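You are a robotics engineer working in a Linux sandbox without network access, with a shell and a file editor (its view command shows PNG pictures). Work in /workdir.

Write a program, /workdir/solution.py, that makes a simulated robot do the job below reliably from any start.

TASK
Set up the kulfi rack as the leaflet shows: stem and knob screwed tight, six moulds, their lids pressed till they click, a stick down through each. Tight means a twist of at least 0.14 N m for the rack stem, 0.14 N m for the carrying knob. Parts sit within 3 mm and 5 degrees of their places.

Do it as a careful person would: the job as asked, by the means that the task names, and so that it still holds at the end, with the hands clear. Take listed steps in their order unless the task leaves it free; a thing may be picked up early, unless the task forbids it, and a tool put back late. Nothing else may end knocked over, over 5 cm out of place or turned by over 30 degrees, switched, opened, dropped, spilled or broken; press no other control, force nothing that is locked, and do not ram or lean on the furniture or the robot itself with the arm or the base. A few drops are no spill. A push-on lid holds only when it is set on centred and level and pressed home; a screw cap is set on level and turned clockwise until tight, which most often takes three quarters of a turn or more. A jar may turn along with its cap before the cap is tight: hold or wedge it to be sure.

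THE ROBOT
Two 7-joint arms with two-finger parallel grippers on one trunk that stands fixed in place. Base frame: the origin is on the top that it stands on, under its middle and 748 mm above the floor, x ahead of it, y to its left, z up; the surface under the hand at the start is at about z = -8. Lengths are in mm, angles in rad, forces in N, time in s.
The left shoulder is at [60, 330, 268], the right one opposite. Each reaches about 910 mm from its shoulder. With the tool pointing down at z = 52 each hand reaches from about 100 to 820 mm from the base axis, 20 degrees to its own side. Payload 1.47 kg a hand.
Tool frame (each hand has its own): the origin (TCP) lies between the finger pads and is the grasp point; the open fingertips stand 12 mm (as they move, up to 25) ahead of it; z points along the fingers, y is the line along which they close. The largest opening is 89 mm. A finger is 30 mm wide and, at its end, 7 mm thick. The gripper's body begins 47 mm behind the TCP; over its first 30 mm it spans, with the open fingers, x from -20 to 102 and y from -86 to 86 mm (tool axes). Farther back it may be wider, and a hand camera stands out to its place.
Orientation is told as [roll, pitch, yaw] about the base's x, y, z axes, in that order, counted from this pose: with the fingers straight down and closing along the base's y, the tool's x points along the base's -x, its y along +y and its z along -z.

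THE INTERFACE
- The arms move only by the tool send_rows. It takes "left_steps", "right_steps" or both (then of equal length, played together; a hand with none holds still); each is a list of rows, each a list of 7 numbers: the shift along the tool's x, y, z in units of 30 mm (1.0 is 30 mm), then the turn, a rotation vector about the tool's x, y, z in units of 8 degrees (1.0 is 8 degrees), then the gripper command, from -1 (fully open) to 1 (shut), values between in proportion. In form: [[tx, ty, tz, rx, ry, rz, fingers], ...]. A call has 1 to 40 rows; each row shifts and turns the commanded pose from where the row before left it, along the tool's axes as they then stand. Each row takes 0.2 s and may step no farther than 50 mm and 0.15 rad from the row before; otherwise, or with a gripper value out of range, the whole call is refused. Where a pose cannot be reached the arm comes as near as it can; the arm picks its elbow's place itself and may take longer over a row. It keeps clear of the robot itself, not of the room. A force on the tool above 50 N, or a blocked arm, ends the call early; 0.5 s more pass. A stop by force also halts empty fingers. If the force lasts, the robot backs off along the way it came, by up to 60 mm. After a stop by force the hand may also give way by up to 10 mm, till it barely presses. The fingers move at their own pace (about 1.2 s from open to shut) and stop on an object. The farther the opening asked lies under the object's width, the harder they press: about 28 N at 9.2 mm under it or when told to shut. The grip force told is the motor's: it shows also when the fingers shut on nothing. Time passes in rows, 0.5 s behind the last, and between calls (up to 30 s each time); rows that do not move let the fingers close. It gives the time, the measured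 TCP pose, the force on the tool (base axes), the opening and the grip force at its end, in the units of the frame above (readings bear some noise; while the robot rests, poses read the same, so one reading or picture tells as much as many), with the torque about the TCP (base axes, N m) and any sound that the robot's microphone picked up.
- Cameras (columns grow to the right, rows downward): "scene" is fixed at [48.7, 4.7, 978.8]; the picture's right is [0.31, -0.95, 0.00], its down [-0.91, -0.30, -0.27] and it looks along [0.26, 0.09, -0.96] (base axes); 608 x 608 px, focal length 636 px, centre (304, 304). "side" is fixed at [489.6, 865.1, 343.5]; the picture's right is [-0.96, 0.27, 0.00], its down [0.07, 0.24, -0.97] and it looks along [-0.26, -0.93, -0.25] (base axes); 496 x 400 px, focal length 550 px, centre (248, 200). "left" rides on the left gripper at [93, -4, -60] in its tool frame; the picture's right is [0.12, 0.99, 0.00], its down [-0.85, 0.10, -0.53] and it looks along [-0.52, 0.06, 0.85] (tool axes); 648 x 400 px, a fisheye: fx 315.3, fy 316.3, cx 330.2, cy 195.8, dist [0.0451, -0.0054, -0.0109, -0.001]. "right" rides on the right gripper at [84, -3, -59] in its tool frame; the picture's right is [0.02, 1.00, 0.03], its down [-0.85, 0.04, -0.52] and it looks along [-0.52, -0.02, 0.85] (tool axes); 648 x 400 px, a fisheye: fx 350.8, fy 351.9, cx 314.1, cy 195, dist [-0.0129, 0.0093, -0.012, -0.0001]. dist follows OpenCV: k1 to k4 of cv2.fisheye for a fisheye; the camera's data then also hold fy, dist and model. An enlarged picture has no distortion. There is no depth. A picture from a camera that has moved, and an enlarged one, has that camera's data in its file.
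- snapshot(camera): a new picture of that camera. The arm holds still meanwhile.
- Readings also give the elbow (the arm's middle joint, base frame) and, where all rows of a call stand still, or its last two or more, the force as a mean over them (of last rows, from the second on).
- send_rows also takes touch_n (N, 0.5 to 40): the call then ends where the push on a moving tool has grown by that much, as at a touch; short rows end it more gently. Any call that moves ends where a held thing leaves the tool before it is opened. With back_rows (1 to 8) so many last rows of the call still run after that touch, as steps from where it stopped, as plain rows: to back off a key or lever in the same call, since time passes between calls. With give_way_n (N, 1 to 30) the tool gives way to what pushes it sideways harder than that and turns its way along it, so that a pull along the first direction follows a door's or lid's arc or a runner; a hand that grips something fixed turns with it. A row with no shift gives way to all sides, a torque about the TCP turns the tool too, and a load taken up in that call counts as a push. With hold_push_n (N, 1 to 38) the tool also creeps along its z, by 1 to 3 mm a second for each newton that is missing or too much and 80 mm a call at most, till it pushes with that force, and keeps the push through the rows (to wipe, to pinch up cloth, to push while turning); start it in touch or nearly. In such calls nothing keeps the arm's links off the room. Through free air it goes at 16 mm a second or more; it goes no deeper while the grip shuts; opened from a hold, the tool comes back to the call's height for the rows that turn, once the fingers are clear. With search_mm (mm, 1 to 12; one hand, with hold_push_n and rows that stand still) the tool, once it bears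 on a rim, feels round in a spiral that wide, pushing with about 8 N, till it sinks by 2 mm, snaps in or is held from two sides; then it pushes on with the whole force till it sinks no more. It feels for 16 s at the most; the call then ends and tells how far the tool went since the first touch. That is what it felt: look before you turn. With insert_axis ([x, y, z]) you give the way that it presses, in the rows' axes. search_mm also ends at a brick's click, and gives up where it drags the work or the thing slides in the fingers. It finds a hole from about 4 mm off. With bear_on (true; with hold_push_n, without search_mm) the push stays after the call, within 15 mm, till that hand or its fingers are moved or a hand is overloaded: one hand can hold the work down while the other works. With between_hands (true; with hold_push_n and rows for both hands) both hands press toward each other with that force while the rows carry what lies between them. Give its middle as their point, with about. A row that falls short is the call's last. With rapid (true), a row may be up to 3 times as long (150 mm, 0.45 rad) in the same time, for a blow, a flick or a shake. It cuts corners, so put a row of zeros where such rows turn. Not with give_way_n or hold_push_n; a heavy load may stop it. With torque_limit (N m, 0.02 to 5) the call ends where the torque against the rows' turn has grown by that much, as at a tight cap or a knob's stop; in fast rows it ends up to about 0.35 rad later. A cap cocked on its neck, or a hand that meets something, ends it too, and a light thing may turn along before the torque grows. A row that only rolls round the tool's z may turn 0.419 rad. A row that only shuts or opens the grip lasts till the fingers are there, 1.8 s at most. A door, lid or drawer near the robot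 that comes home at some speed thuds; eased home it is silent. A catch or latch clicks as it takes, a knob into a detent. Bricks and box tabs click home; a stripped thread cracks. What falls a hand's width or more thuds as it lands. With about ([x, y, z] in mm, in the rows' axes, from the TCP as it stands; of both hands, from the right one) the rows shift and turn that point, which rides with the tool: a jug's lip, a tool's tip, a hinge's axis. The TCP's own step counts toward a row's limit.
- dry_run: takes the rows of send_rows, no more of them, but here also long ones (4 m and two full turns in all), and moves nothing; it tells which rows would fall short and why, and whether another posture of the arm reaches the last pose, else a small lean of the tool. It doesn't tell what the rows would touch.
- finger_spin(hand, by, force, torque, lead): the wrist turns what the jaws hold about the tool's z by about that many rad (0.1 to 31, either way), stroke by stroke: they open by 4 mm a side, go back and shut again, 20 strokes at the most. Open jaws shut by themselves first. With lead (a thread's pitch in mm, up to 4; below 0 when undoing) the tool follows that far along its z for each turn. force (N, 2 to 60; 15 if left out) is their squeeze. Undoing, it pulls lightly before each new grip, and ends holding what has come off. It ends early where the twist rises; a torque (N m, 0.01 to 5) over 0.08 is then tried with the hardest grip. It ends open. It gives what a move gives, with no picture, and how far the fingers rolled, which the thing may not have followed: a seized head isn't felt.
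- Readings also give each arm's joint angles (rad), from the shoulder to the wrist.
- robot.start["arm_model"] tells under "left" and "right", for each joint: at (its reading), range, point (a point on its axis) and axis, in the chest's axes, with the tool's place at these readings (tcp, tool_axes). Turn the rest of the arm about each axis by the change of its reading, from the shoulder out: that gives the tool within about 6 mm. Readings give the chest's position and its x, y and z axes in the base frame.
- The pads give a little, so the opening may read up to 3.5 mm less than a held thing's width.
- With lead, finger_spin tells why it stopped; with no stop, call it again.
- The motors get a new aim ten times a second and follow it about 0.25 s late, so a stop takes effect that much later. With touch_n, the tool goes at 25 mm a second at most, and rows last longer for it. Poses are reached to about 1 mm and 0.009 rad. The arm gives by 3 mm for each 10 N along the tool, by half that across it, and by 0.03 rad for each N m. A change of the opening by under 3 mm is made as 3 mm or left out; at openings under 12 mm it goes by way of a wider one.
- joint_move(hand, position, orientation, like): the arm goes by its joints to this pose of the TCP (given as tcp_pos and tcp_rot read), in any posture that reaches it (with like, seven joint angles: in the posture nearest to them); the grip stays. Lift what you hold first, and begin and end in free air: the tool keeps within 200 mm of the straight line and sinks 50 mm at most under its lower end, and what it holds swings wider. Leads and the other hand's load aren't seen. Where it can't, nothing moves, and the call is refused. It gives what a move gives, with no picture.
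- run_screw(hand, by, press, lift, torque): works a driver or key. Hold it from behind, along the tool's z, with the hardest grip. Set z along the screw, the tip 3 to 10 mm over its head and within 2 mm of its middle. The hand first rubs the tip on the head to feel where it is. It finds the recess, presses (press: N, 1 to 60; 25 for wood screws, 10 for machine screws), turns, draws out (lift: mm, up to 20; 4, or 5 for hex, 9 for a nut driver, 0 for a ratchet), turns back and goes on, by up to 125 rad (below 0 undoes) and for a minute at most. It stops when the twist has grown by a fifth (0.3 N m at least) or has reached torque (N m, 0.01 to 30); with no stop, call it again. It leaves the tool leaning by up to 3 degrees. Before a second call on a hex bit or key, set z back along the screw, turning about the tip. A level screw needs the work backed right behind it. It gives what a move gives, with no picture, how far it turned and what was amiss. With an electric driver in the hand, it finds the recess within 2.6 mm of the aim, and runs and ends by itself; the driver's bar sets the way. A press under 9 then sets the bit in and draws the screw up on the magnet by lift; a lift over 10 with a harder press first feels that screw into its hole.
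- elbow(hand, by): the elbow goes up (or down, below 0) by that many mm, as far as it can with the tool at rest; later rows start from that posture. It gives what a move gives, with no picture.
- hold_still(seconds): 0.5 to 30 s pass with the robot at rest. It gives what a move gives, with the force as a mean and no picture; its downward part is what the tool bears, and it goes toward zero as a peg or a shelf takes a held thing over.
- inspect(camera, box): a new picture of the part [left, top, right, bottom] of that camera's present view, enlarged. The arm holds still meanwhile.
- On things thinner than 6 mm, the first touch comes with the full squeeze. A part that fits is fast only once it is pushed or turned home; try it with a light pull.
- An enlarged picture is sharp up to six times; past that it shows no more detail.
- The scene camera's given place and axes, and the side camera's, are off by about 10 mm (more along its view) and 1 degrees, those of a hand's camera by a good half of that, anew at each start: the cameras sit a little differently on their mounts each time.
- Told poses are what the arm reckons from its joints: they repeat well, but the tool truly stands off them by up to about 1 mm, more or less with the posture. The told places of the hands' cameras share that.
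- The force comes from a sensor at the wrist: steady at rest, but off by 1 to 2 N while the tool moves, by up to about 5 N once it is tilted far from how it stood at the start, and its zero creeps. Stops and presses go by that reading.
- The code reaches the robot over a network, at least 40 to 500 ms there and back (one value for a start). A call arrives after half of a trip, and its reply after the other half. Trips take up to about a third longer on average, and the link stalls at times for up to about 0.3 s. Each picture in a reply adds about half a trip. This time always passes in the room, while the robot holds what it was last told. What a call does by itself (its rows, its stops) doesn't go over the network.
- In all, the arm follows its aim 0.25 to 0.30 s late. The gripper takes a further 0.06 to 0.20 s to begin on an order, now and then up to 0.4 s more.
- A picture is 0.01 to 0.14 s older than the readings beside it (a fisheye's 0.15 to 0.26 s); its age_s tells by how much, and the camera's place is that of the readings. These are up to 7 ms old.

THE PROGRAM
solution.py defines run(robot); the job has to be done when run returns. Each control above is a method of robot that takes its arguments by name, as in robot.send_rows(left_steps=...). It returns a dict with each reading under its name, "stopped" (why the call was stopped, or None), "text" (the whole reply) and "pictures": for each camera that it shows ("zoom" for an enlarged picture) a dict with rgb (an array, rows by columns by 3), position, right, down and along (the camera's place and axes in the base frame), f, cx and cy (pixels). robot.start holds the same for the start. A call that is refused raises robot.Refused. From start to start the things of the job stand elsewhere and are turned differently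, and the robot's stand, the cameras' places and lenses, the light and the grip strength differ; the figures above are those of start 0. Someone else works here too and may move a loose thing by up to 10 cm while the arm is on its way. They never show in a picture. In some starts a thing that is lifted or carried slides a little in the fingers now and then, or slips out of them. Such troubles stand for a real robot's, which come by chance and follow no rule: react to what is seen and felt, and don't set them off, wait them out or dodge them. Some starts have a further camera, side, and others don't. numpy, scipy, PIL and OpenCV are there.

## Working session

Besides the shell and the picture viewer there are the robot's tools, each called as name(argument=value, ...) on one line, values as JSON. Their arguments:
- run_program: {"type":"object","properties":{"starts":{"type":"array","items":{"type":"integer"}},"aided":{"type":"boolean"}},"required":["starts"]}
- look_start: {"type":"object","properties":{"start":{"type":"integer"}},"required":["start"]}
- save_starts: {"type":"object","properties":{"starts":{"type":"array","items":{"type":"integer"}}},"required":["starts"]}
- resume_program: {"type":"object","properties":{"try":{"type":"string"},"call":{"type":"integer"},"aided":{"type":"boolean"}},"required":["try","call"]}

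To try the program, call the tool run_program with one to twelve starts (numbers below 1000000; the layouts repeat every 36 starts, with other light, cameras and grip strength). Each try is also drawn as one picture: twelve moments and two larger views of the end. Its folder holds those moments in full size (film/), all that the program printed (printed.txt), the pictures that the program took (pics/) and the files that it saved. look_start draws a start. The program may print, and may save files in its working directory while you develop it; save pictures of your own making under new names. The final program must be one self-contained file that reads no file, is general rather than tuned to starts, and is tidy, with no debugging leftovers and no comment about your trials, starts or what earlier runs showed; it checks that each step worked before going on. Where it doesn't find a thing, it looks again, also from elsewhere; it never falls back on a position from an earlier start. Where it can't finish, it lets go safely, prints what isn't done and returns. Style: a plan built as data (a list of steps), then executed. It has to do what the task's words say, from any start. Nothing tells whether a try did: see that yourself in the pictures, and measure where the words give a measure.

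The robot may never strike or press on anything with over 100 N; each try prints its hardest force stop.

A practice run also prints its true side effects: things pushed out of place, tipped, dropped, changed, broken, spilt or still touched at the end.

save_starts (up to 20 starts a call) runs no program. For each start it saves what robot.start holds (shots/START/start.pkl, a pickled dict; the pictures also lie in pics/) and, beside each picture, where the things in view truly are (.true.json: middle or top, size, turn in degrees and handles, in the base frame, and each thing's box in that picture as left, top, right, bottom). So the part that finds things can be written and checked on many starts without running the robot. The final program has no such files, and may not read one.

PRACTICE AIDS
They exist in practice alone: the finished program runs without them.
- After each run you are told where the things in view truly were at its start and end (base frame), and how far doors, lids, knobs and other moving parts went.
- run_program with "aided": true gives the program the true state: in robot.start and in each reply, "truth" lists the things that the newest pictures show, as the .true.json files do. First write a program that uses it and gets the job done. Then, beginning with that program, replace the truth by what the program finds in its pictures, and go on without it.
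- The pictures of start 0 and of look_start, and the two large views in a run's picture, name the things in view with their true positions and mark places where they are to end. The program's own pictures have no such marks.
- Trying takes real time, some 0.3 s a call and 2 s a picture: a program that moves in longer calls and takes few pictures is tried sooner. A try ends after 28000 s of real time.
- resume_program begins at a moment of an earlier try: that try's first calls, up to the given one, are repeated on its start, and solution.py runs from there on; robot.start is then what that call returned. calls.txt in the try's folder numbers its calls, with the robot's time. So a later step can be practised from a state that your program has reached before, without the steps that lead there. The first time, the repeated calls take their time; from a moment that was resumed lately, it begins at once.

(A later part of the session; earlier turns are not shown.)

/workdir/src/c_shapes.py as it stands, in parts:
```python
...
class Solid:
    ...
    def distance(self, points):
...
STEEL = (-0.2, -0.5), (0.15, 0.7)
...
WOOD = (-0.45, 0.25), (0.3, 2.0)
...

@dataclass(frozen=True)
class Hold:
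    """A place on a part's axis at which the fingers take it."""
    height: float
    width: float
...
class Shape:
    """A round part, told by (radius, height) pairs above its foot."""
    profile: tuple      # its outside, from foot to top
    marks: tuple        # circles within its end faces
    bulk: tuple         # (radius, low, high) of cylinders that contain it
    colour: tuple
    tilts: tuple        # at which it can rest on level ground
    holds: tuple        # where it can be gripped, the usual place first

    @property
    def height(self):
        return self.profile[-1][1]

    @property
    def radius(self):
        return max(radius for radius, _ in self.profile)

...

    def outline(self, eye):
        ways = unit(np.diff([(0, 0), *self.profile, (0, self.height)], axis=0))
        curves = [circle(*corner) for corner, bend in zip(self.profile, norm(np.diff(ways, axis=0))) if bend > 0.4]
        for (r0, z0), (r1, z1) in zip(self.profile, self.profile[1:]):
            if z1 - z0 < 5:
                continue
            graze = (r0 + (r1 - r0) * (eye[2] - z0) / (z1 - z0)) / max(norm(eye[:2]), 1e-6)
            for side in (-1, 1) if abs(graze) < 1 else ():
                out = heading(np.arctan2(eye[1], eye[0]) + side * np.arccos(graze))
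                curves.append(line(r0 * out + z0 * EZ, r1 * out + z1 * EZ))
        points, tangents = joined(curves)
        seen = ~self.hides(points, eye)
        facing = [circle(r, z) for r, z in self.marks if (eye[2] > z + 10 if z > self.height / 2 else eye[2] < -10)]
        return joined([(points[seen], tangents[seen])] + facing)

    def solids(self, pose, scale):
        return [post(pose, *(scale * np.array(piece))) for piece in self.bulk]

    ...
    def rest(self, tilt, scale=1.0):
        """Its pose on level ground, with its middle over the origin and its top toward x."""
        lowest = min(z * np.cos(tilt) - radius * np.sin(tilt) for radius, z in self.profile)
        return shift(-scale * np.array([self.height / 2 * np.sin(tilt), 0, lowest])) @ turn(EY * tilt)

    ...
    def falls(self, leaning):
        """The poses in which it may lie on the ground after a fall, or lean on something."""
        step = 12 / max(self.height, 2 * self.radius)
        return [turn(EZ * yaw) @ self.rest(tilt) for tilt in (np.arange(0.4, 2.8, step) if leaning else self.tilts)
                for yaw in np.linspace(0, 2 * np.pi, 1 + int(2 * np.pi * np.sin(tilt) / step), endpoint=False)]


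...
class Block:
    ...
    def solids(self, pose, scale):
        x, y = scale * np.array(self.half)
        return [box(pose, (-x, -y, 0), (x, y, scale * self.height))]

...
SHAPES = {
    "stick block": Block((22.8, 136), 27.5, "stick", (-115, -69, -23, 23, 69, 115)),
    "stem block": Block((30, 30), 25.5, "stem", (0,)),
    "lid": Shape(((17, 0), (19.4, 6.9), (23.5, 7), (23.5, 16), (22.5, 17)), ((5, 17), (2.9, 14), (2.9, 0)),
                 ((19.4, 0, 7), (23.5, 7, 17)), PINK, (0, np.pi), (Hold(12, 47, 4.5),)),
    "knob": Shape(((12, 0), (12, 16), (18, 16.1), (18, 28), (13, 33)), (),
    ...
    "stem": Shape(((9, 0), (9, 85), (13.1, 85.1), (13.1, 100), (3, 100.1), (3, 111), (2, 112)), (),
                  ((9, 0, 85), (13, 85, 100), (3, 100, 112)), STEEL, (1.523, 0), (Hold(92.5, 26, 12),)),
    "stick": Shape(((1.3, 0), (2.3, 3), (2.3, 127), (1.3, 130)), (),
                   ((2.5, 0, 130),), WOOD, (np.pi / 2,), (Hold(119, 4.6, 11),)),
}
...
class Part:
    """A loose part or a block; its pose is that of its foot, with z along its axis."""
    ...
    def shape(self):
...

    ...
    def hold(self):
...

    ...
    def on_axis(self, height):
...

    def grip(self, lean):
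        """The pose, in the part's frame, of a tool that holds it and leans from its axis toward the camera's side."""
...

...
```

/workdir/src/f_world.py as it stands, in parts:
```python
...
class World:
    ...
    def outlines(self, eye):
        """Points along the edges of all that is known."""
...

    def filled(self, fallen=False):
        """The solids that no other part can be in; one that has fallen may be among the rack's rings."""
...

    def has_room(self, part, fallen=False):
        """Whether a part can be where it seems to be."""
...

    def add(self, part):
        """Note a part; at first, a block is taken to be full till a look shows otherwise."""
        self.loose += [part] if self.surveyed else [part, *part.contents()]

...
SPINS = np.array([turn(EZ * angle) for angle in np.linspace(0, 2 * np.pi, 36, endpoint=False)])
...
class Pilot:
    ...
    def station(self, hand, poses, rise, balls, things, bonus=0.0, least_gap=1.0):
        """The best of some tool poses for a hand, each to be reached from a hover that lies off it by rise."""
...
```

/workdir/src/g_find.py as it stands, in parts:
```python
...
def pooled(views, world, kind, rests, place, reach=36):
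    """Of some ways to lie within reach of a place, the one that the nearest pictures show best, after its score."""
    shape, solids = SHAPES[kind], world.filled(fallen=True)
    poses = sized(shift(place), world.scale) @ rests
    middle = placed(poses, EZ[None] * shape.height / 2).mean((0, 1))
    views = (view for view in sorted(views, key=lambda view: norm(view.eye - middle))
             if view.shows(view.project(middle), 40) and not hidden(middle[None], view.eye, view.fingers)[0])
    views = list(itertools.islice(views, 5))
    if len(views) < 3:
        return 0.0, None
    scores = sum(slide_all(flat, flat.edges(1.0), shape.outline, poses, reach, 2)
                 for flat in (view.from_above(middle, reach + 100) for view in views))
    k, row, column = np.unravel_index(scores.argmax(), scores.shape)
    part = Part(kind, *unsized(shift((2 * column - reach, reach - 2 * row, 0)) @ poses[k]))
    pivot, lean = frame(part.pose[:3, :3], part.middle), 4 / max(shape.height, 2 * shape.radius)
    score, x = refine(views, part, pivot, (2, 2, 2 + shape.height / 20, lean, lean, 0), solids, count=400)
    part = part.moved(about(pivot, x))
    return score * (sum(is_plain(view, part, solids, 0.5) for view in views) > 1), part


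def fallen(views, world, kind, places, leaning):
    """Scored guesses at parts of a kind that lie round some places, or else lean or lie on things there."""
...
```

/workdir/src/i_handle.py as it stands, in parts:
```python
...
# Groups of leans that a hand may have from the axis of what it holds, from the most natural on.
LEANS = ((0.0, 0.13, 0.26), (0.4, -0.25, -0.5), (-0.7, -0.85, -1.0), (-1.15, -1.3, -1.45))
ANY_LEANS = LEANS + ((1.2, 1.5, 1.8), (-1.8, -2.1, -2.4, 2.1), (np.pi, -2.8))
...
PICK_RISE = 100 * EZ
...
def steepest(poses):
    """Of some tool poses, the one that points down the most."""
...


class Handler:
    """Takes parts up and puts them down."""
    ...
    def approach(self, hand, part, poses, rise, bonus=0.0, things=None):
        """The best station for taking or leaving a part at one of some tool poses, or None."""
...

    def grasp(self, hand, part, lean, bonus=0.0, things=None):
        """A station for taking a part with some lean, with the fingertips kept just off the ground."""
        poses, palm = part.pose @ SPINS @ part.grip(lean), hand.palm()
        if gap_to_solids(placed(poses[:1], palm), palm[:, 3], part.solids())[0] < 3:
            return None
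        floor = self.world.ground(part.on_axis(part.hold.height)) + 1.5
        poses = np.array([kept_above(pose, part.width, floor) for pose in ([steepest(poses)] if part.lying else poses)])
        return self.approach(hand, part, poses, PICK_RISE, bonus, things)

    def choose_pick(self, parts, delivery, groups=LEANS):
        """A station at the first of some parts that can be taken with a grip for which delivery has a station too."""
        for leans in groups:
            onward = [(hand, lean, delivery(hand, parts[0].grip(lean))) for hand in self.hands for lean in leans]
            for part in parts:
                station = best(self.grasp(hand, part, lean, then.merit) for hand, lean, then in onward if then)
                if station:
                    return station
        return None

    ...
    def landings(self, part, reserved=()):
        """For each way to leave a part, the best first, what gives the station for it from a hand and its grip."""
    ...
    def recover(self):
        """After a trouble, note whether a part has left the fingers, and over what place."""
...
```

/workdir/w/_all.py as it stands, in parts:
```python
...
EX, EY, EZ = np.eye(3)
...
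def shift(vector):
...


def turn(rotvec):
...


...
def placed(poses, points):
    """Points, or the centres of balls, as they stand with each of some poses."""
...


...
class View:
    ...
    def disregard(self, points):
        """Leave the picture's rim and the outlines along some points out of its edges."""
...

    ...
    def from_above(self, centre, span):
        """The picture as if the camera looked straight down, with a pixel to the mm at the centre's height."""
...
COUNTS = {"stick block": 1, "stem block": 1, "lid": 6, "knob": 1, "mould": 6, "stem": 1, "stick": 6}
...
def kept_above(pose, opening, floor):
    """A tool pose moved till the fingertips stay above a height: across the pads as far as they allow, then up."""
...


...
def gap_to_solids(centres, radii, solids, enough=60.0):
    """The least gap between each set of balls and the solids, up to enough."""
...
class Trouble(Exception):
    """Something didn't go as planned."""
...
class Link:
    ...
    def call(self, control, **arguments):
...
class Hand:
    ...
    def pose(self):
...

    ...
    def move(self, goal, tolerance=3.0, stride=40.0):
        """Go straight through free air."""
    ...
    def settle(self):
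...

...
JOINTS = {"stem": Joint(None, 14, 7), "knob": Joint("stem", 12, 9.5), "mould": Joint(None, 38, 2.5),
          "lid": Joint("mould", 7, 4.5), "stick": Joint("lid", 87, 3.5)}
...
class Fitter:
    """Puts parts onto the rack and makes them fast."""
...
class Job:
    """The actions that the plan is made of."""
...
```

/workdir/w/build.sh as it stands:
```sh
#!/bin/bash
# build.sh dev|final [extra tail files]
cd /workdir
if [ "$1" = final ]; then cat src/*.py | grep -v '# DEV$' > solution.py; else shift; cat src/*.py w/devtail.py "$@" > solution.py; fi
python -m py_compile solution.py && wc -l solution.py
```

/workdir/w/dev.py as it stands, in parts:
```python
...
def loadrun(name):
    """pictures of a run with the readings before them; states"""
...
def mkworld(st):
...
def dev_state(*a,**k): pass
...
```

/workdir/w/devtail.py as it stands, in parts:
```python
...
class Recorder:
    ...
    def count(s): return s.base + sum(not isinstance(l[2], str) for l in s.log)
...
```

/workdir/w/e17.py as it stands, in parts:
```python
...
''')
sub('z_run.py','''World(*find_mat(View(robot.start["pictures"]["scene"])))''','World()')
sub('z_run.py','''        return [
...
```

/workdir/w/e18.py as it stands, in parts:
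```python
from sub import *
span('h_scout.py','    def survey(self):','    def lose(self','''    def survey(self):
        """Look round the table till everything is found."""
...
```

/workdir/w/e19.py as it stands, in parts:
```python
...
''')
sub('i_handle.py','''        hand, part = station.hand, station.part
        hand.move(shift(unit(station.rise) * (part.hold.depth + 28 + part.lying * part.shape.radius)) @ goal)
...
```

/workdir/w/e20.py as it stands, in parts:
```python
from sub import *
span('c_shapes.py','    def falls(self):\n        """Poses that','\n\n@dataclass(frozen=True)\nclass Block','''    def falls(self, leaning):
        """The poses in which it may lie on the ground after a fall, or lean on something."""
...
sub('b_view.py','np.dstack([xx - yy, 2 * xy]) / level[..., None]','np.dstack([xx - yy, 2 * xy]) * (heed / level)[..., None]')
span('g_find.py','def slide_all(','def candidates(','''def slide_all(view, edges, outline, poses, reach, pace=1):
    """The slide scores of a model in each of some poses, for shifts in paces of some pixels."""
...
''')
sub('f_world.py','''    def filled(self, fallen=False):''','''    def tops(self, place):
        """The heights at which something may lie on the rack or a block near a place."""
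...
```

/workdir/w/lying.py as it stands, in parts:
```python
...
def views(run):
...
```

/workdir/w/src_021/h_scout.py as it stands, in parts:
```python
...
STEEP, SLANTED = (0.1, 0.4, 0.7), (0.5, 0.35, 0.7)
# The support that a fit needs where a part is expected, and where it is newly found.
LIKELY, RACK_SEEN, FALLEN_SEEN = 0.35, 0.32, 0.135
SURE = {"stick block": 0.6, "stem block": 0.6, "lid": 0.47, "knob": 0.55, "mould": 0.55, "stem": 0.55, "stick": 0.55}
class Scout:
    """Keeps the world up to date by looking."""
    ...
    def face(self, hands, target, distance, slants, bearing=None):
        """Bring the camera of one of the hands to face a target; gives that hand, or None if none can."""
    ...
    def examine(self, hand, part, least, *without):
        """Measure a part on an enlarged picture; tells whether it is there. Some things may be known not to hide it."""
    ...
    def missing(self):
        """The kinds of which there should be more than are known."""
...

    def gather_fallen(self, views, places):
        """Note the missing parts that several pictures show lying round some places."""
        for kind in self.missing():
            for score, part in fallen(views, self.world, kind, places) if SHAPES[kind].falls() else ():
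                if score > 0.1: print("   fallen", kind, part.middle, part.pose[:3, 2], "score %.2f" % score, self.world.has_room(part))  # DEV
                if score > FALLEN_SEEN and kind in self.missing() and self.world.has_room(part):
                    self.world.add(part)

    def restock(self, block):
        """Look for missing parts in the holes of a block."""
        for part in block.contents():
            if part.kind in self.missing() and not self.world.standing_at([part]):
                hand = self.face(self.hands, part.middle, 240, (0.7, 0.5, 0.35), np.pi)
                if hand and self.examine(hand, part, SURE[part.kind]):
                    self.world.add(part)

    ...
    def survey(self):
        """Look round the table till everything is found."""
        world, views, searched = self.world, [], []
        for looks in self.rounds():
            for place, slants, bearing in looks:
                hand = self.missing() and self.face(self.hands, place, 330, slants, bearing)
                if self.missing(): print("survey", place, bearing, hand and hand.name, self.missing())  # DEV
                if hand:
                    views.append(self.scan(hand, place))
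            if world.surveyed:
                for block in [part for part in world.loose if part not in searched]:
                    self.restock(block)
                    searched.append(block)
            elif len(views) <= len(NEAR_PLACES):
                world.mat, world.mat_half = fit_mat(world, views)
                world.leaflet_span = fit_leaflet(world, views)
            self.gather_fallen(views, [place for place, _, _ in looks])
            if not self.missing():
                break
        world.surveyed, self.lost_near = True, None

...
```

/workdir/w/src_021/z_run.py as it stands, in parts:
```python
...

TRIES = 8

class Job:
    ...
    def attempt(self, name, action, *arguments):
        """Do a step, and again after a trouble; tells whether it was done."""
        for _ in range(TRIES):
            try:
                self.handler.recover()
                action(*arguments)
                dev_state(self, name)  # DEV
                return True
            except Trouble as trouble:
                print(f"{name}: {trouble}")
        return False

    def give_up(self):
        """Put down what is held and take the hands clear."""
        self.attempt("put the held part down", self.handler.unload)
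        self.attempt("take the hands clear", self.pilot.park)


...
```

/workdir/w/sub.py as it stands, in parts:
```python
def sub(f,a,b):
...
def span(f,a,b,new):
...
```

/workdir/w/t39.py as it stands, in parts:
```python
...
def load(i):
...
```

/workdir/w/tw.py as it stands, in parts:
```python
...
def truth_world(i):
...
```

```bash
cd /workdir/w; cat > e21.py <<'E'
from sub import *
span('c_shapes.py','        step = 12 / max','\n\n@dataclass(frozen=True)\nclass Block','''        step = (15 if leaning else 12) / max(self.height, 2 * self.radius)
        tilts = np.arange(0.5, np.pi / 2 if self.reversible else 2.7, step) if leaning else self.tilts
        return [turn(EZ * yaw) @ self.rest(tilt) for tilt in tilts
                for yaw in np.linspace(0, 2 * np.pi, 1 + int(2 * np.pi * np.sin(tilt) / step), endpoint=False)]
''')
sub('c_shapes.py','''    tilts: tuple        # at which it can rest on level ground
    holds: tuple        # where it can be gripped, the usual place first
''','''    tilts: tuple        # at which it can be left on level ground, the handiest first
    holds: tuple        # where it can be gripped, the usual place first
    reversible: bool = False
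''')
sub('c_shapes.py','PINK, (0, np.pi), (Hold','PINK, (0, 1.3, np.pi / 2, np.pi), (Hold')
sub('c_shapes.py','''((9, 0, 85), (13, 85, 100), (3, 100, 112)), STEEL, (1.523, 0), (Hold(92.5, 26, 12),)),''','''((9, 0, 85), (13, 85, 100), (3, 100, 112)), STEEL, (1.523, 0),
                  (Hold(92.5, 26, 12), Hold(55, 18, 8), Hold(15, 18, 8))),''')
sub('c_shapes.py','''(1.3, 130)), (),
                   ((2.5, 0, 130),), WOOD, (np.pi / 2,), (Hold(119, 4.6, 11),)),''','''(1.3, 130)), (), ((2.5, 0, 130),), WOOD, (np.pi / 2, 0.9),
                   (Hold(119, 4.6, 11), Hold(65, 4.6, 8), Hold(11, 4.6, 8)), reversible=True),''')
sub('c_shapes.py','''    def outline(self, eye):
        return self.shape.outline(eye)
''','''    def reversed(self):
        return replace(self, pose=self.pose @ shift(EZ * self.shape.height * self.scale) @ turn(EX * np.pi))

    def outline(self, eye):
        return self.shape.outline(eye)
''')
sub('g_find.py','for flat in (view.from_above(middle, reach + 100) for view in views))','for flat in (view.from_above(middle, reach + 100) for view in views[:4]))')
sub('f_world.py','''    def add(self, part):''','''    def handiness(self, part):
        """How well a part's top can be got at: with room round it, high up, and toward the robot."""
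        return min(60, *(solid.distance(part.top) for solid in self.filled())) + part.top @ (-0.1, 0, 0.5)

    def add(self, part):''')
sub('h_scout.py','0.35, 0.32, 0.135','0.35, 0.32, 0.08')
span('h_scout.py','    def gather_fallen(','    def restock(','''    def gather_fallen(self, views, places, leaning):
        """Note the missing parts that several pictures show fallen round some places, if a close look agrees."""
        world = self.world
        for kind in (kind for kind in self.missing() if isinstance(SHAPES[kind], Shape)):
            for view in views:
                view.disregard(world.outlines(view.eye))
            for score, part in fallen(views, world, kind, places, leaning)[:8]:
                if score > 0.06: print("   fallen", kind, leaning, part.middle, part.pose[:3, 2], "score %.2f" % score, world.has_room(part, True))  # DEV
                if score > FALLEN_SEEN and kind in self.missing() and world.has_room(part, fallen=True):
                    hand = self.face(self.hands, part.middle, 260, STEEP)
                    if hand and self.examine(hand, replace(part), SURE[kind] - (score > 2 * FALLEN_SEEN) * 0.15):
                        world.add(max(part, part.reversed(), key=world.handiness) if part.shape.reversible else part)

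''')
sub('h_scout.py','''            self.gather_fallen(views, [place for place, _, _ in looks])
''','''            places, slants, _ = zip(*looks)
            self.gather_fallen(views, places, leaning=False)
            if SLANTED in slants:
                self.gather_fallen(views, places, leaning=True)
''')
span('i_handle.py','    def grasp(self','    def choose_pick(','''    def grasp(self, hand, part, lean, bonus=0.0, things=None):
        """A station for taking a part with some lean: as deep as the ground allows, or else with the very tips."""
        poses, palm = part.pose @ SPINS @ part.grip(lean), hand.palm()
        if gap_to_solids(placed(poses[:1], palm), palm[:, 3], part.solids())[0] < 3:
            return None
        poses, spot = [steepest(poses)] if part.lying else poses, part.on_axis(part.hold.height)
        ground = self.world.ground(spot) + 1.5
        if spot[2] < ground + 4 and part.lying and abs(poses[0][2, 0]) > 0.15:
            return None
        stations = (self.approach(hand, part, np.array([kept_above(pose, part.width, floor) for pose in poses]),
                                  PICK_RISE, bonus - cost, things)
                    for floor, cost in ((ground, 0), (spot[2] - 3, 12)) if floor >= ground)
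        return next(filter(None, stations), None)

''')
sub('i_handle.py','(-1.15, -1.3, -1.45))','(-1.15, -1.3, -1.5))')
E
python e21.py; cat > droptail.py <<'E'

# ---- practice only: let go of chosen parts at chosen moments
DROPS = {}
def _install():
    dice = np.random.default_rng(int(time.time() * 1000) % 100000)
    _pick, _sight, _set = Handler.pick, Fitter.sight, Fitter.set_on
    todo = {'stem': 1, 'knob': 2, 'mould': 1, 'lid': 2, 'stick': 3}; late = []
    def let_go(hand, why):
        tilt = dice.normal(size=3) * (0.12, 0.25, 0.1)
        try: hand.move(shift((*dice.normal(size=2) * 9, 12)) @ hand.pose @ turn(tilt))
        except NoWay: pass
        kind = hand.held.kind; hand.grip(hand.held.width + 12); hand.settle(); hand.grip(0)
        T = hand.link.call('snapshot', camera='scene').get('truth', [])
        print('DROP', kind, why, hand.load.middle, [(t['name'][-5:], t['centre'], t['tilt']) for t in T if t.get('tilt', 0) > 8 and 'leaf' not in t['name']])
        raise Trouble('dropped')
    def pick(self, station):
        _pick(self, station); kind = station.part.kind
        if todo[kind] and not late and station.part.tilt < 0.3:
            todo[kind] -= 1
            if dice.random() < 0.3 and kind in ('lid', 'stick', 'mould'): late.append(kind)
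            else: let_go(station.hand, 'early')
    def sight(self, hand, seat):
        if late and late.pop() == hand.held.kind: let_go(hand, 'late')
        return _sight(self, hand, seat)
    Handler.pick, Fitter.sight = pick, sight
_install()
E
cat > e22.py <<'E'
from sub import *
span('z_run.py','        """Do a step, and again','    def give_up','''        """Do a step, and again after a trouble that doesn't keep coming back; tells whether it was done."""
        troubles = []
        while len(troubles) < TRIES and troubles[-REPEATS:] != (troubles[-1:] or [None]) * REPEATS:
            try:
                self.handler.recover()
                action(*arguments)
                dev_state(self, name)  # DEV
                return True
            except Trouble as trouble:
                troubles.append(str(trouble))
                print(f"{name}: {trouble}")
        return False

''')
sub('z_run.py','''        troubles = []
        while len(troubles) < TRIES and troubles[-REPEATS:] != (troubles[-1:] or [None]) * REPEATS:
''','''        troubles = []
        while len(troubles) < TRIES and all(troubles.count(trouble) < REPEATS for trouble in troubles):
''')
sub('z_run.py','TRIES = 8','TRIES, REPEATS = 10, 4')
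E
python e22.py; ./build.sh dev w/droptail.py; export OMP_NUM_THREADS=1; (timeout 400 python t39.py 0 10 > d1.txt 2>&1 &) ; cat > t43.py <<'E'
from tw import *
P,S,L=loadrun('021_start45'); st=[s for s in S if s['tag']=='click lid 5 home'][0]
w0,p,hands=truth_world(9); w=mkworld(st); p.world=w
for h,d in zip(hands,st['hands']): h.parked=d['parked']
lid=Part('lid',shift((136,-252.5,w.mat[2,3]-8)),w.scale); print(w.has_room(lid)); w.add(lid)
sc=Scout(hands[0].link,p); H=Handler(sc); F=Fitter(H); t=time.time()
s=H.choose_pick([lid],partial(F.delivery,'lid',5)); print(s and (s.hand.name,s.pose,s.merit),time.time()-t)
for l in H.landings(lid):
    s=H.choose_pick([lid],l,ANY_LEANS); print(s and (s.hand.name,s.pose,s.merit),time.time()-t); break
w.loose.remove(lid)
for kind in ('lid','knob','mould'):
  lid=Part(kind,shift((400,-300,w.mat[2,3]))@SHAPES[kind].rest(np.pi,w.scale),w.scale); w.add(lid)
  for l in H.landings(lid):
    s=H.choose_pick([lid],l,ANY_LEANS); print(kind,np.arccos(l.args[0][0][2,2]),s and (s.hand.name,s.pose[:3,2],s.merit),time.time()-t)
  w.loose.remove(lid)
E
timeout 500 python t43.py; cat d1.txt
```

```text
2308 solution.py
True
('left', array([[   0.95,    0.17,   -0.25,  140.72],
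       [   0.17,   -0.98,   -0.04, -251.67],
       [  -0.26,    0.  ,   -0.97,   23.43],
       [   0.  ,    0.  ,    0.  ,    1.  ]]), np.float64(27.350612230127847)) 2.6972360610961914
('left', array([[   0.95,    0.17,   -0.25,  140.72],
       [   0.17,   -0.98,   -0.04, -251.67],
       [  -0.26,    0.  ,   -0.97,   23.43],
       [   0.  ,    0.  ,    0.  ,    1.  ]]), np.float64(34.80754712277983)) 6.298964023590088
lid 0.0 None 25.759483575820923
lid 1.3 ('right', array([-0.3 ,  0.81, -0.5 ]), np.float64(41.84077976600834)) 52.45786762237549
lid 1.5707963267948966 ('right', array([-0.3 ,  0.81, -0.5 ]), np.float64(42.12489880953471)) 75.99182653427124
knob 0.0 None 96.49264144897461
knob 1.21 ('left', array([ 0.67, -0.12, -0.74]), np.float64(27.456850766454437)) 116.9375467300415
knob 1.5707963267948966 ('right', array([-0.3 ,  0.81, -0.5 ]), np.float64(42.056659486234985)) 125.53454089164734
mould 0.0 None 138.25682520866394
mould 1.485 ('right', array([-0.3 ,  0.81, -0.5 ]), np.float64(42.38963262666877)) 151.90767788887024
## 0 ('020_start43', 110, 122, 'stem') [([547.0, -225.0, 32.0], 111)] 23 27s
  0.055 [ 578. -298.    6.] [-0.26  0.97  0.02] tilt 89 True 1 
  0.047 [ 460. -330.   17.] [-0.61 -0.79  0.05] tilt 87 True 1 
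  0.044 [525.  -5.  41.] [-0.02  0.02  1.  ] tilt 2 False 1 
```

```bash
cd /workdir/w; cat >> droptail.py <<'E'
def _carry_on():
    _survey, _attempt = Scout.survey, Job.attempt
    def survey(self):
        _survey(self)
        for kind in self.missing(): print('GAVEUP', kind); COUNTS[kind] -= 1
    def attempt(self, name, action, *a):
        f = self.world.rack.fitted if self.world.rack else []
        if action == self.fitter.set_on and JOINTS[a[0]].host and (JOINTS[a[0]].host, (a + (None,))[1]) not in f: return True
        if action == self.fitter.screw_tight and (a[0], None) not in f: return True
        if action == self.fitter.steady and ('knob', None) not in f: return True
        if action == self.fitter.press_home and ('lid', a[0]) not in f: return True
        if not _attempt(self, name, action, *a): print('FAILED', name)
        return True
    Scout.survey, Job.attempt = survey, attempt
_carry_on()
E
sed -i "s/raise Trouble('dropped')/raise Trouble('dropped %d' % sum(todo.values()))/" droptail.py; ./build.sh dev w/droptail.py; cat d1.txt | tail -8
```

```text
2323 solution.py
## 0 ('020_start43', 110, 122, 'stem') [([547.0, -225.0, 32.0], 111)] 23 27s
  0.055 [ 578. -298.    6.] [-0.26  0.97  0.02] tilt 89 True 1 
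  0.047 [ 460. -330.   17.] [-0.61 -0.79  0.05] tilt 87 True 1 
  0.044 [525.  -5.  41.] [-0.02  0.02  1.  ] tilt 2 False 1 
```

run_program(starts=[61,64,65,67,70,71], aided=true)

```text
start 61: the program ran to its end; ended at 3739 s after 1848 calls; force stops 2, the hardest at 50 N; side effects: kulfi knob was dropped, not set down; picture: runs/022_start61/film.png
truly, at the start (base frame, mm): mould rack middle [295.0, -26.0, 33.0], turned -79.0 degrees; kulfi mould middle [252.0, 111.0, 41.0], turned 150.0 degrees; bamboo stick middle [493.0, -54.0, 71.0], turned 95.0 degrees; kulfi mould middle [119.0, 70.0, 33.0], turned 142.0 degrees; bamboo stick middle [492.0, -2.0, 71.0], turned 77.0 degrees; kulfi mould middle [138.0, 241.0, 33.0], turned 98.0 degrees; bamboo stick middle [483.0, 43.0, 71.0], turned 112.0 degrees; kulfi mould middle [286.0, 250.0, 41.0], turned 104.0 degrees; bamboo stick middle [484.0, 89.0, 71.0], turned 95.0 degrees; kulfi mould middle [396.0, 189.0, 41.0], turned -158.0 degrees; bamboo stick middle [478.0, 134.0, 71.0], turned 95.0 degrees; kulfi mould middle [489.0, 266.0, 41.0], turned -110.0 degrees; bamboo stick middle [474.0, 185.0, 71.0], turned 95.0 degrees; rack stem middle [495.0, -166.0, 62.0], turned -150.0 degrees; carrying knob middle [431.0, 41.0, 17.0], turned 26.0 degrees; mould lid middle [125.0, -36.0, 1.0], turned -11.0 degrees
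truly, at the end (base frame, mm): mould rack middle [300.0, -33.0, 33.0], turned -75.0 degrees; kulfi mould middle [225.0, 42.0, 20.0], turned 123.0 degrees; bamboo stick middle [327.0, 42.0, 8.0], turned 159.0 degrees; kulfi mould middle [347.0, 13.0, 46.0], turned 121.0 degrees; bamboo stick middle [176.0, -31.0, 3.0], turned 64.0 degrees; kulfi mould middle [254.0, -79.0, 46.0], turned 16.0 degrees; bamboo stick middle [309.0, -150.0, 3.0], turned -123.0 degrees; kulfi mould middle [237.0, -16.0, 46.0], turned 105.0 degrees; bamboo stick middle [346.0, 14.0, 76.0], turned 91.0 degrees; kulfi mould middle [283.0, 30.0, 46.0], turned 16.0 degrees; bamboo stick middle [284.0, 31.0, 76.0], turned 91.0 degrees; kulfi mould middle [316.0, -96.0, 46.0], turned -25.0 degrees; bamboo stick middle [237.0, -16.0, 76.0], turned 55.0 degrees; rack stem middle [300.0, -33.0, 109.0], turned 133.0 degrees; carrying knob middle [445.0, 21.0, 17.0], turned -18.0 degrees; mould lid middle [237.0, -16.0, 89.0], turned -116.0 degrees
share 0.10 False
   fallen stick False [ 308.9 -151.5    3.6] [-0.8  0.5 -0. ] score 0.20 True
   examine stick [ 308.5 -151.5    3.8] tilt 90.8 moved [-0.3  0.2  0.1] share 0.83 True
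   fallen stick False [ 308.7 -151.4    3.6] [-0.8  0.5 -0. ] score 0.20 False
   fallen stick False [ 286.9 -137.3    3.9] [ 0.8 -0.5 -0. ] score 0.11 False
put stick 5 in: the fingers missed the stick
FAILED put stick 5 in
== [take the hands clear] call 1836 sim 3739 real 8267 cpu 3068
The kulfi rack is set up.

start 64: the program ran to its end; ended at 2406 s after 1278 calls; force stops 0; side effects: none; picture: runs/022_start64/film.png
truly, at the start (base frame, mm): mould rack middle [314.0, 54.0, 29.0], turned -102.0 degrees; kulfi mould middle [116.0, 3.0, 29.0], turned 113.0 degrees; bamboo stick middle [520.0, 18.0, 65.0], turned 96.0 degrees; kulfi mould middle [295.0, 236.0, 37.0], turned -94.0 degrees; bamboo stick middle [518.0, 59.0, 65.0], turned 96.0 degrees; kulfi mould middle [246.0, 364.0, 37.0], turned -134.0 degrees; bamboo stick middle [514.0, 103.0, 65.0], turned 96.0 degrees; kulfi mould middle [168.0, 79.0, 29.0], turned 128.0 degrees; bamboo stick middle [511.0, 152.0, 65.0], turned 97.0 degrees; kulfi mould middle [381.0, 195.0, 37.0], turned 22.0 degrees; bamboo stick middle [502.0, 195.0, 65.0], turned 96.0 degrees; kulfi mould middle [490.0, 365.0, 37.0], turned 49.0 degrees; bamboo stick middle [497.0, 236.0, 65.0], turned 96.0 degrees; rack stem middle [501.0, -68.0, 56.0], turned 148.0 degrees; carrying knob middle [524.0, -151.0, 14.0], turned -95.0 degrees; mould lid middle [156.0, -97.0, -1.0], turned 104.0 degrees
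truly, at the end (base frame, mm): mould rack middle [318.0, 55.0, 29.0], turned -102.0 degrees; kulfi mould middle [272.0, 97.0, 42.0], turned 110.0 degrees; bamboo stick middle [363.0, 14.0, 70.0], turned 122.0 degrees; kulfi mould middle [330.0, 115.0, 42.0], turned -110.0 degrees; bamboo stick middle [305.0, -6.0, 70.0], turned 72.0 degrees; kulfi mould middle [260.0, 38.0, 44.0], turned 168.0 degrees; bamboo stick middle [549.0, 34.0, 1.0], turned 179.0 degrees; kulfi mould middle [364.0, 14.0, 42.0], turned 116.0 degrees; bamboo stick middle [377.0, 74.0, 70.0], turned 75.0 degrees; kulfi mould middle [377.0, 74.0, 42.0], turned -6.0 degrees; bamboo stick middle [330.0, 115.0, 70.0], turned 74.0 degrees; kulfi mould middle [305.0, -6.0, 42.0], turned 15.0 degrees; bamboo stick middle [272.0, 98.0, 70.0], turned 118.0 degrees; rack stem middle [568.0, -10.0, 2.0], turned -2.0 degrees; carrying knob middle [524.0, -151.0, 14.0], turned -95.0 degrees; mould lid middle [272.0, 97.0, 82.0], turned -178.0 degrees
0.   0.1 16.6] share 0.35
   held foot [ 0.2  0.9 -0.1] turn 0.4 share 0.67
   host [0. 0. 0.] share 0.00
   rests at 0.6 [-0.6  1.6  2.2]
   examine stick [362.4  11.9  69.5] tilt 0.1 moved [0. 0. 0.] share 0.02 False
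put stick 6 in: the stick isn't seen in its place
   examine stick [362.9  13.4  69.5] tilt 0.6 moved [0.2 2.2 0. ] share 0.63 True
== [put stick 6 in] call 1275 sim 2401 real 6540 cpu 2145
== [take the hands clear] call 1277 sim 2406 real 6544 cpu 2145
The kulfi rack is set up.

start 65: the program ran to its end; ended at 2508 s after 1195 calls; force stops 0; side effects: kulfi stick is still touched; kulfi stem was dropped, not set down; picture: runs/022_start65/film.png
truly, at the start (base frame, mm): mould rack middle [317.0, -7.0, 34.0], turned -72.0 degrees; kulfi mould middle [107.0, -73.0, 35.0], turned 108.0 degrees; bamboo stick middle [523.0, -12.0, 73.0], turned 95.0 degrees; kulfi mould middle [172.0, 109.0, 35.0], turned -177.0 degrees; bamboo stick middle [522.0, 32.0, 73.0], turned 95.0 degrees; kulfi mould middle [221.0, 179.0, 43.0], turned 128.0 degrees; bamboo stick middle [518.0, 81.0, 73.0], turned 95.0 degrees; kulfi mould middle [207.0, 280.0, 43.0], turned -176.0 degrees; bamboo stick middle [511.0, 129.0, 73.0], turned 95.0 degrees; kulfi mould middle [436.0, 48.0, 43.0], turned 2.0 degrees; bamboo stick middle [507.0, 181.0, 73.0], turned 95.0 degrees; kulfi mould middle [325.0, 322.0, 43.0], turned 175.0 degrees; bamboo stick middle [503.0, 225.0, 73.0], turned 95.0 degrees; rack stem middle [531.0, -96.0, 64.0], turned -38.0 degrees; carrying knob middle [505.0, -215.0, 18.0], turned -81.0 degrees; mould lid middle [350.0, -301.0, 10.0], turned 89.0 degrees
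truly, at the end (base frame, mm): mould rack middle [320.0, -8.0, 34.0], turned -72.0 degrees; kulfi mould middle [254.0, 7.0, 48.0], turned 160.0 degrees; bamboo stick middle [446.0, -3.0, 23.0], turned 75.0 degrees; kulfi mould middle [366.0, 41.0, 48.0], turned 162.0 degrees; bamboo stick middle [506.0, -559.0, 479.0], turned -150.0 degrees; kulfi mould middle [300.0, 56.0, 48.0], turned 126.0 degrees; bamboo stick middle [404.0, 232.0, 3.0], turned -14.0 degrees; kulfi mould middle [274.0, -59.0, 48.0], turned 165.0 degrees; bamboo stick middle [366.0, 41.0, 79.0], turned 77.0 degrees; kulfi mould middle [386.0, -23.0, 48.0], turned -171.0 degrees; bamboo stick middle [300.0, 56.0, 79.0], turned 51.0 degrees; kulfi mould middle [340.0, -73.0, 48.0], turned -125.0 degrees; bamboo stick middle [254.0, 6.0, 79.0], turned 48.0 degrees; rack stem middle [517.0, -88.0, 87.0], turned -39.0 degrees; carrying knob middle [505.0, -215.0, 18.0], turned -81.0 degrees; mould lid middle [386.0, -23.0, 92.0], turned 152.0 degrees
6  0.2 -0.8]
put stick 6 in: the stick stuck 91 mm over its place
   rack [319.9  -9.8   0.5] [-0.1  0.5 47.4] share 0.47
   held foot [-0.  -0.2 -0.5] turn 0.3 share 0.68
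   host [0. 0. 0.] share 0.00
   rests at 91.1 [-0.6 -0.2 -0.1]
   rests at 90.8 [-0.6  0.1 -0.7]
put stick 6 in: the stick stuck 91 mm over its place
FAILED put stick 6 in
  #1189 REFUSED joint_move it found no way there; nothing moved
== [take the hands clear] call 1193 sim 2508 real 7245 cpu 2354
The kulfi rack is set up.

start 67: the program ran to its end; ended at 2170 s after 1105 calls; force stops 0; side effects: kulfi stick was dropped, not set down; picture: runs/022_start67/film.png
truly, at the start (base frame, mm): mould rack middle [259.0, -94.0, 38.0], turned -58.0 degrees; kulfi mould middle [95.0, 183.0, 47.0], turned -145.0 degrees; bamboo stick middle [448.0, -82.0, 77.0], turned 104.0 degrees; kulfi mould middle [153.0, 173.0, 47.0], turned 151.0 degrees; bamboo stick middle [437.0, -35.0, 77.0], turned 104.0 degrees; kulfi mould middle [63.0, -109.0, 39.0], turned -28.0 degrees; bamboo stick middle [426.0, 12.0, 77.0], turned 104.0 degrees; kulfi mould middle [225.0, 40.0, 47.0], turned -97.0 degrees; bamboo stick middle [418.0, 65.0, 77.0], turned 104.0 degrees; kulfi mould middle [334.0, 36.0, 47.0], turned 20.0 degrees; bamboo stick middle [403.0, 107.0, 77.0], turned 104.0 degrees; kulfi mould middle [214.0, 241.0, 47.0], turned 29.0 degrees; bamboo stick middle [391.0, 154.0, 77.0], turned 104.0 degrees; rack stem middle [476.0, -168.0, 68.0], turned -84.0 degrees; carrying knob middle [498.0, -259.0, 22.0], turned -176.0 degrees; mould lid middle [127.0, 60.0, 13.0], turned 14.0 degrees
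truly, at the end (base frame, mm): mould rack middle [260.0, -93.0, 38.0], turned -58.0 degrees; kulfi mould middle [229.0, -152.0, 52.0], turned -52.0 degrees; bamboo stick middle [398.0, -90.0, 7.0], turned -140.0 degrees; kulfi mould middle [224.0, -35.0, 52.0], turned 171.0 degrees; bamboo stick middle [193.0, -96.0, 82.0], turned -20.0 degrees; kulfi mould middle [293.0, -33.0, 52.0], turned -59.0 degrees; bamboo stick middle [357.0, -69.0, 7.0], turned 24.0 degrees; kulfi mould middle [151.0, 28.0, 25.0], turned -17.0 degrees; bamboo stick middle [327.0, -91.0, 82.0], turned 102.0 degrees; kulfi mould middle [327.0, -90.0, 52.0], turned 8.0 degrees; bamboo stick middle [293.0, -34.0, 82.0], turned 106.0 degrees; kulfi mould middle [193.0, -96.0, 52.0], turned 68.0 degrees; bamboo stick middle [224.0, -36.0, 82.0], turned 116.0 degrees; rack stem middle [524.0, -145.0, 9.0], turned 6.0 degrees; carrying knob middle [498.0, -259.0, 22.0], turned -176.0 degrees; mould lid middle [193.0, -96.0, 96.0], turned 45.0 degrees
moved [0. 0. 0.] share 0.02 False
put stick 4 in: the stick isn't seen in its place
   examine stick [193.  -96.4  81.4] tilt 0.4 moved [ 0.3 -2.1  0. ] share 0.72 True
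== [put stick 4 in] call 1091 sim 2136 real 6157 cpu 2087
put stick 5 in: no stick can be reached
put stick 5 in: no stick can be reached
put stick 5 in: no stick can be reached
put stick 5 in: no stick can be reached
FAILED put stick 5 in
== [take the hands clear] call 1093 sim 2170 real 6773 cpu 2419
The kulfi rack is set up.

start 70: the program ran to its end; ended at 1435 s after 764 calls; force stops 0; side effects: none; picture: runs/022_start70/film.png
truly, at the start (base frame, mm): mould rack middle [331.0, -14.0, 40.0], turned -77.0 degrees; kulfi mould middle [215.0, 127.0, 48.0], turned 110.0 degrees; bamboo stick middle [531.0, 14.0, 77.0], turned 101.0 degrees; kulfi mould middle [304.0, 129.0, 48.0], turned 130.0 degrees; bamboo stick middle [520.0, 62.0, 77.0], turned 108.0 degrees; kulfi mould middle [283.0, 327.0, 48.0], turned 100.0 degrees; bamboo stick middle [516.0, 110.0, 77.0], turned 101.0 degrees; kulfi mould middle [313.0, 189.0, 48.0], turned 114.0 degrees; bamboo stick middle [508.0, 154.0, 77.0], turned 101.0 degrees; kulfi mould middle [396.0, 198.0, 48.0], turned 32.0 degrees; bamboo stick middle [497.0, 197.0, 77.0], turned 101.0 degrees; kulfi mould middle [348.0, 325.0, 48.0], turned 116.0 degrees; bamboo stick middle [491.0, 245.0, 77.0], turned 101.0 degrees; rack stem middle [534.0, -83.0, 68.0], turned 24.0 degrees; carrying knob middle [500.0, -183.0, 24.0], turned 10.0 degrees; mould lid middle [237.0, -259.0, 9.0], turned 108.0 degrees
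truly, at the end (base frame, mm): mould rack middle [331.0, -15.0, 40.0], turned -77.0 degrees; kulfi mould middle [378.0, 29.0, 53.0], turned 73.0 degrees; bamboo stick middle [531.0, 14.0, 77.0], turned 101.0 degrees; kulfi mould middle [394.0, -33.0, 53.0], turned 109.0 degrees; bamboo stick middle [520.0, 62.0, 77.0], turned 108.0 degrees; kulfi mould middle [347.0, -77.0, 53.0], turned 124.0 degrees; bamboo stick middle [516.0, 110.0, 77.0], turned 101.0 degrees; kulfi mould middle [316.0, 47.0, 53.0], turned 130.0 degrees; bamboo stick middle [508.0, 154.0, 77.0], turned 101.0 degrees; kulfi mould middle [270.0, 4.0, 53.0], turned 79.0 degrees; bamboo stick middle [497.0, 197.0, 77.0], turned 101.0 degrees; kulfi mould middle [284.0, -60.0, 53.0], turned 80.0 degrees; bamboo stick middle [491.0, 245.0, 77.0], turned 101.0 degrees; rack stem middle [487.0, -148.0, 19.0], turned -118.0 degrees; carrying knob middle [499.0, -185.0, 24.0], turned 8.0 degrees; mould lid middle [237.0, -259.0, 9.0], turned 108.0 degrees
n: the fingers met something on their way to the lid
  pick left [ 419.4 -152.8   37.4] lean 0.00 open 62
   examine lid [ 419.  -152.4   15.8] tilt 0.1 moved [-0.3  0.3  0.5] share 0.84 True
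survey [ 419.  -152.4   27.5] None left ['lid']
   examine lid [ 419.  -152.3   15.2] tilt 0.8 moved [-0.3 -0.1 -0.6] share 0.85 True
set lid 6 on: the fingers met something on their way to the lid
FAILED set lid 6 on
== [take the hands clear] call 764 sim 1435 real 3904 cpu 1112
The kulfi rack is set up.

start 71: the program ran to its end; ended at 2393 s after 1280 calls; force stops 0; side effects: none; picture: runs/022_start71/film.png
truly, at the start (base frame, mm): mould rack middle [303.0, -36.0, 36.0], turned -77.0 degrees; kulfi mould middle [237.0, 219.0, 44.0], turned 3.0 degrees; bamboo stick middle [498.0, -87.0, 74.0], turned 88.0 degrees; kulfi mould middle [131.0, -28.0, 37.0], turned 72.0 degrees; bamboo stick middle [500.0, -40.0, 74.0], turned 88.0 degrees; kulfi mould middle [269.0, 93.0, 44.0], turned 6.0 degrees; bamboo stick middle [502.0, 7.0, 74.0], turned 88.0 degrees; kulfi mould middle [98.0, 189.0, 37.0], turned 67.0 degrees; bamboo stick middle [503.0, 53.0, 74.0], turned 88.0 degrees; kulfi mould middle [435.0, -78.0, 44.0], turned 131.0 degrees; bamboo stick middle [505.0, 100.0, 74.0], turned 88.0 degrees; kulfi mould middle [515.0, 234.0, 44.0], turned -53.0 degrees; bamboo stick middle [507.0, 143.0, 74.0], turned 83.0 degrees; rack stem middle [504.0, -173.0, 65.0], turned 13.0 degrees; carrying knob middle [426.0, -160.0, 20.0], turned 23.0 degrees; mould lid middle [217.0, -355.0, 12.0], turned -70.0 degrees
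truly, at the end (base frame, mm): mould rack middle [304.0, -37.0, 36.0], turned -77.0 degrees; kulfi mould middle [242.0, -18.0, 49.0], turned 38.0 degrees; bamboo stick middle [289.0, 26.0, 79.0], turned -145.0 degrees; kulfi mould middle [290.0, 26.0, 49.0], turned 54.0 degrees; bamboo stick middle [288.0, 235.0, 6.0], turned -71.0 degrees; kulfi mould middle [367.0, -57.0, 49.0], turned 131.0 degrees; bamboo stick middle [319.0, -101.0, 79.0], turned 40.0 degrees; kulfi mould middle [257.0, -81.0, 49.0], turned 160.0 degrees; bamboo stick middle [257.0, -81.0, 79.0], turned 11.0 degrees; kulfi mould middle [352.0, 7.0, 49.0], turned 143.0 degrees; bamboo stick middle [367.0, -57.0, 79.0], turned 109.0 degrees; kulfi mould middle [320.0, -101.0, 49.0], turned -142.0 degrees; bamboo stick middle [352.0, 7.0, 79.0], turned 59.0 degrees; rack stem middle [558.0, -99.0, 8.0], turned 0.0 degrees; carrying knob middle [426.0, -161.0, 20.0], turned 23.0 degrees; mould lid middle [320.0, -101.0, 92.0], turned -100.0 degrees
50 open 19
   examine stick [447.6 190.4   7. ] tilt 89.8 moved [-0.5  0.3  0.1] share 0.89 True
   rack [304.4 -38.2   4.8] [-0.5  0.5 43.4] share 0.49
   held foot [-0.1 -0.3  1.4] turn 0.6 share 0.66
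   host [0. 0. 0.] share 0.00
   rests at 1.0 [-1.  -1.1  2.8]
   examine stick [366.4 -55.8  78.8] tilt 0.9 moved [-0.9  0.6  0. ] share 0.60 True
== [put stick 6 in] call 1271 sim 2388 real 7195 cpu 2472
== [take the hands clear] call 1273 sim 2393 real 7198 cpu 2472
The kulfi rack is set up.
```

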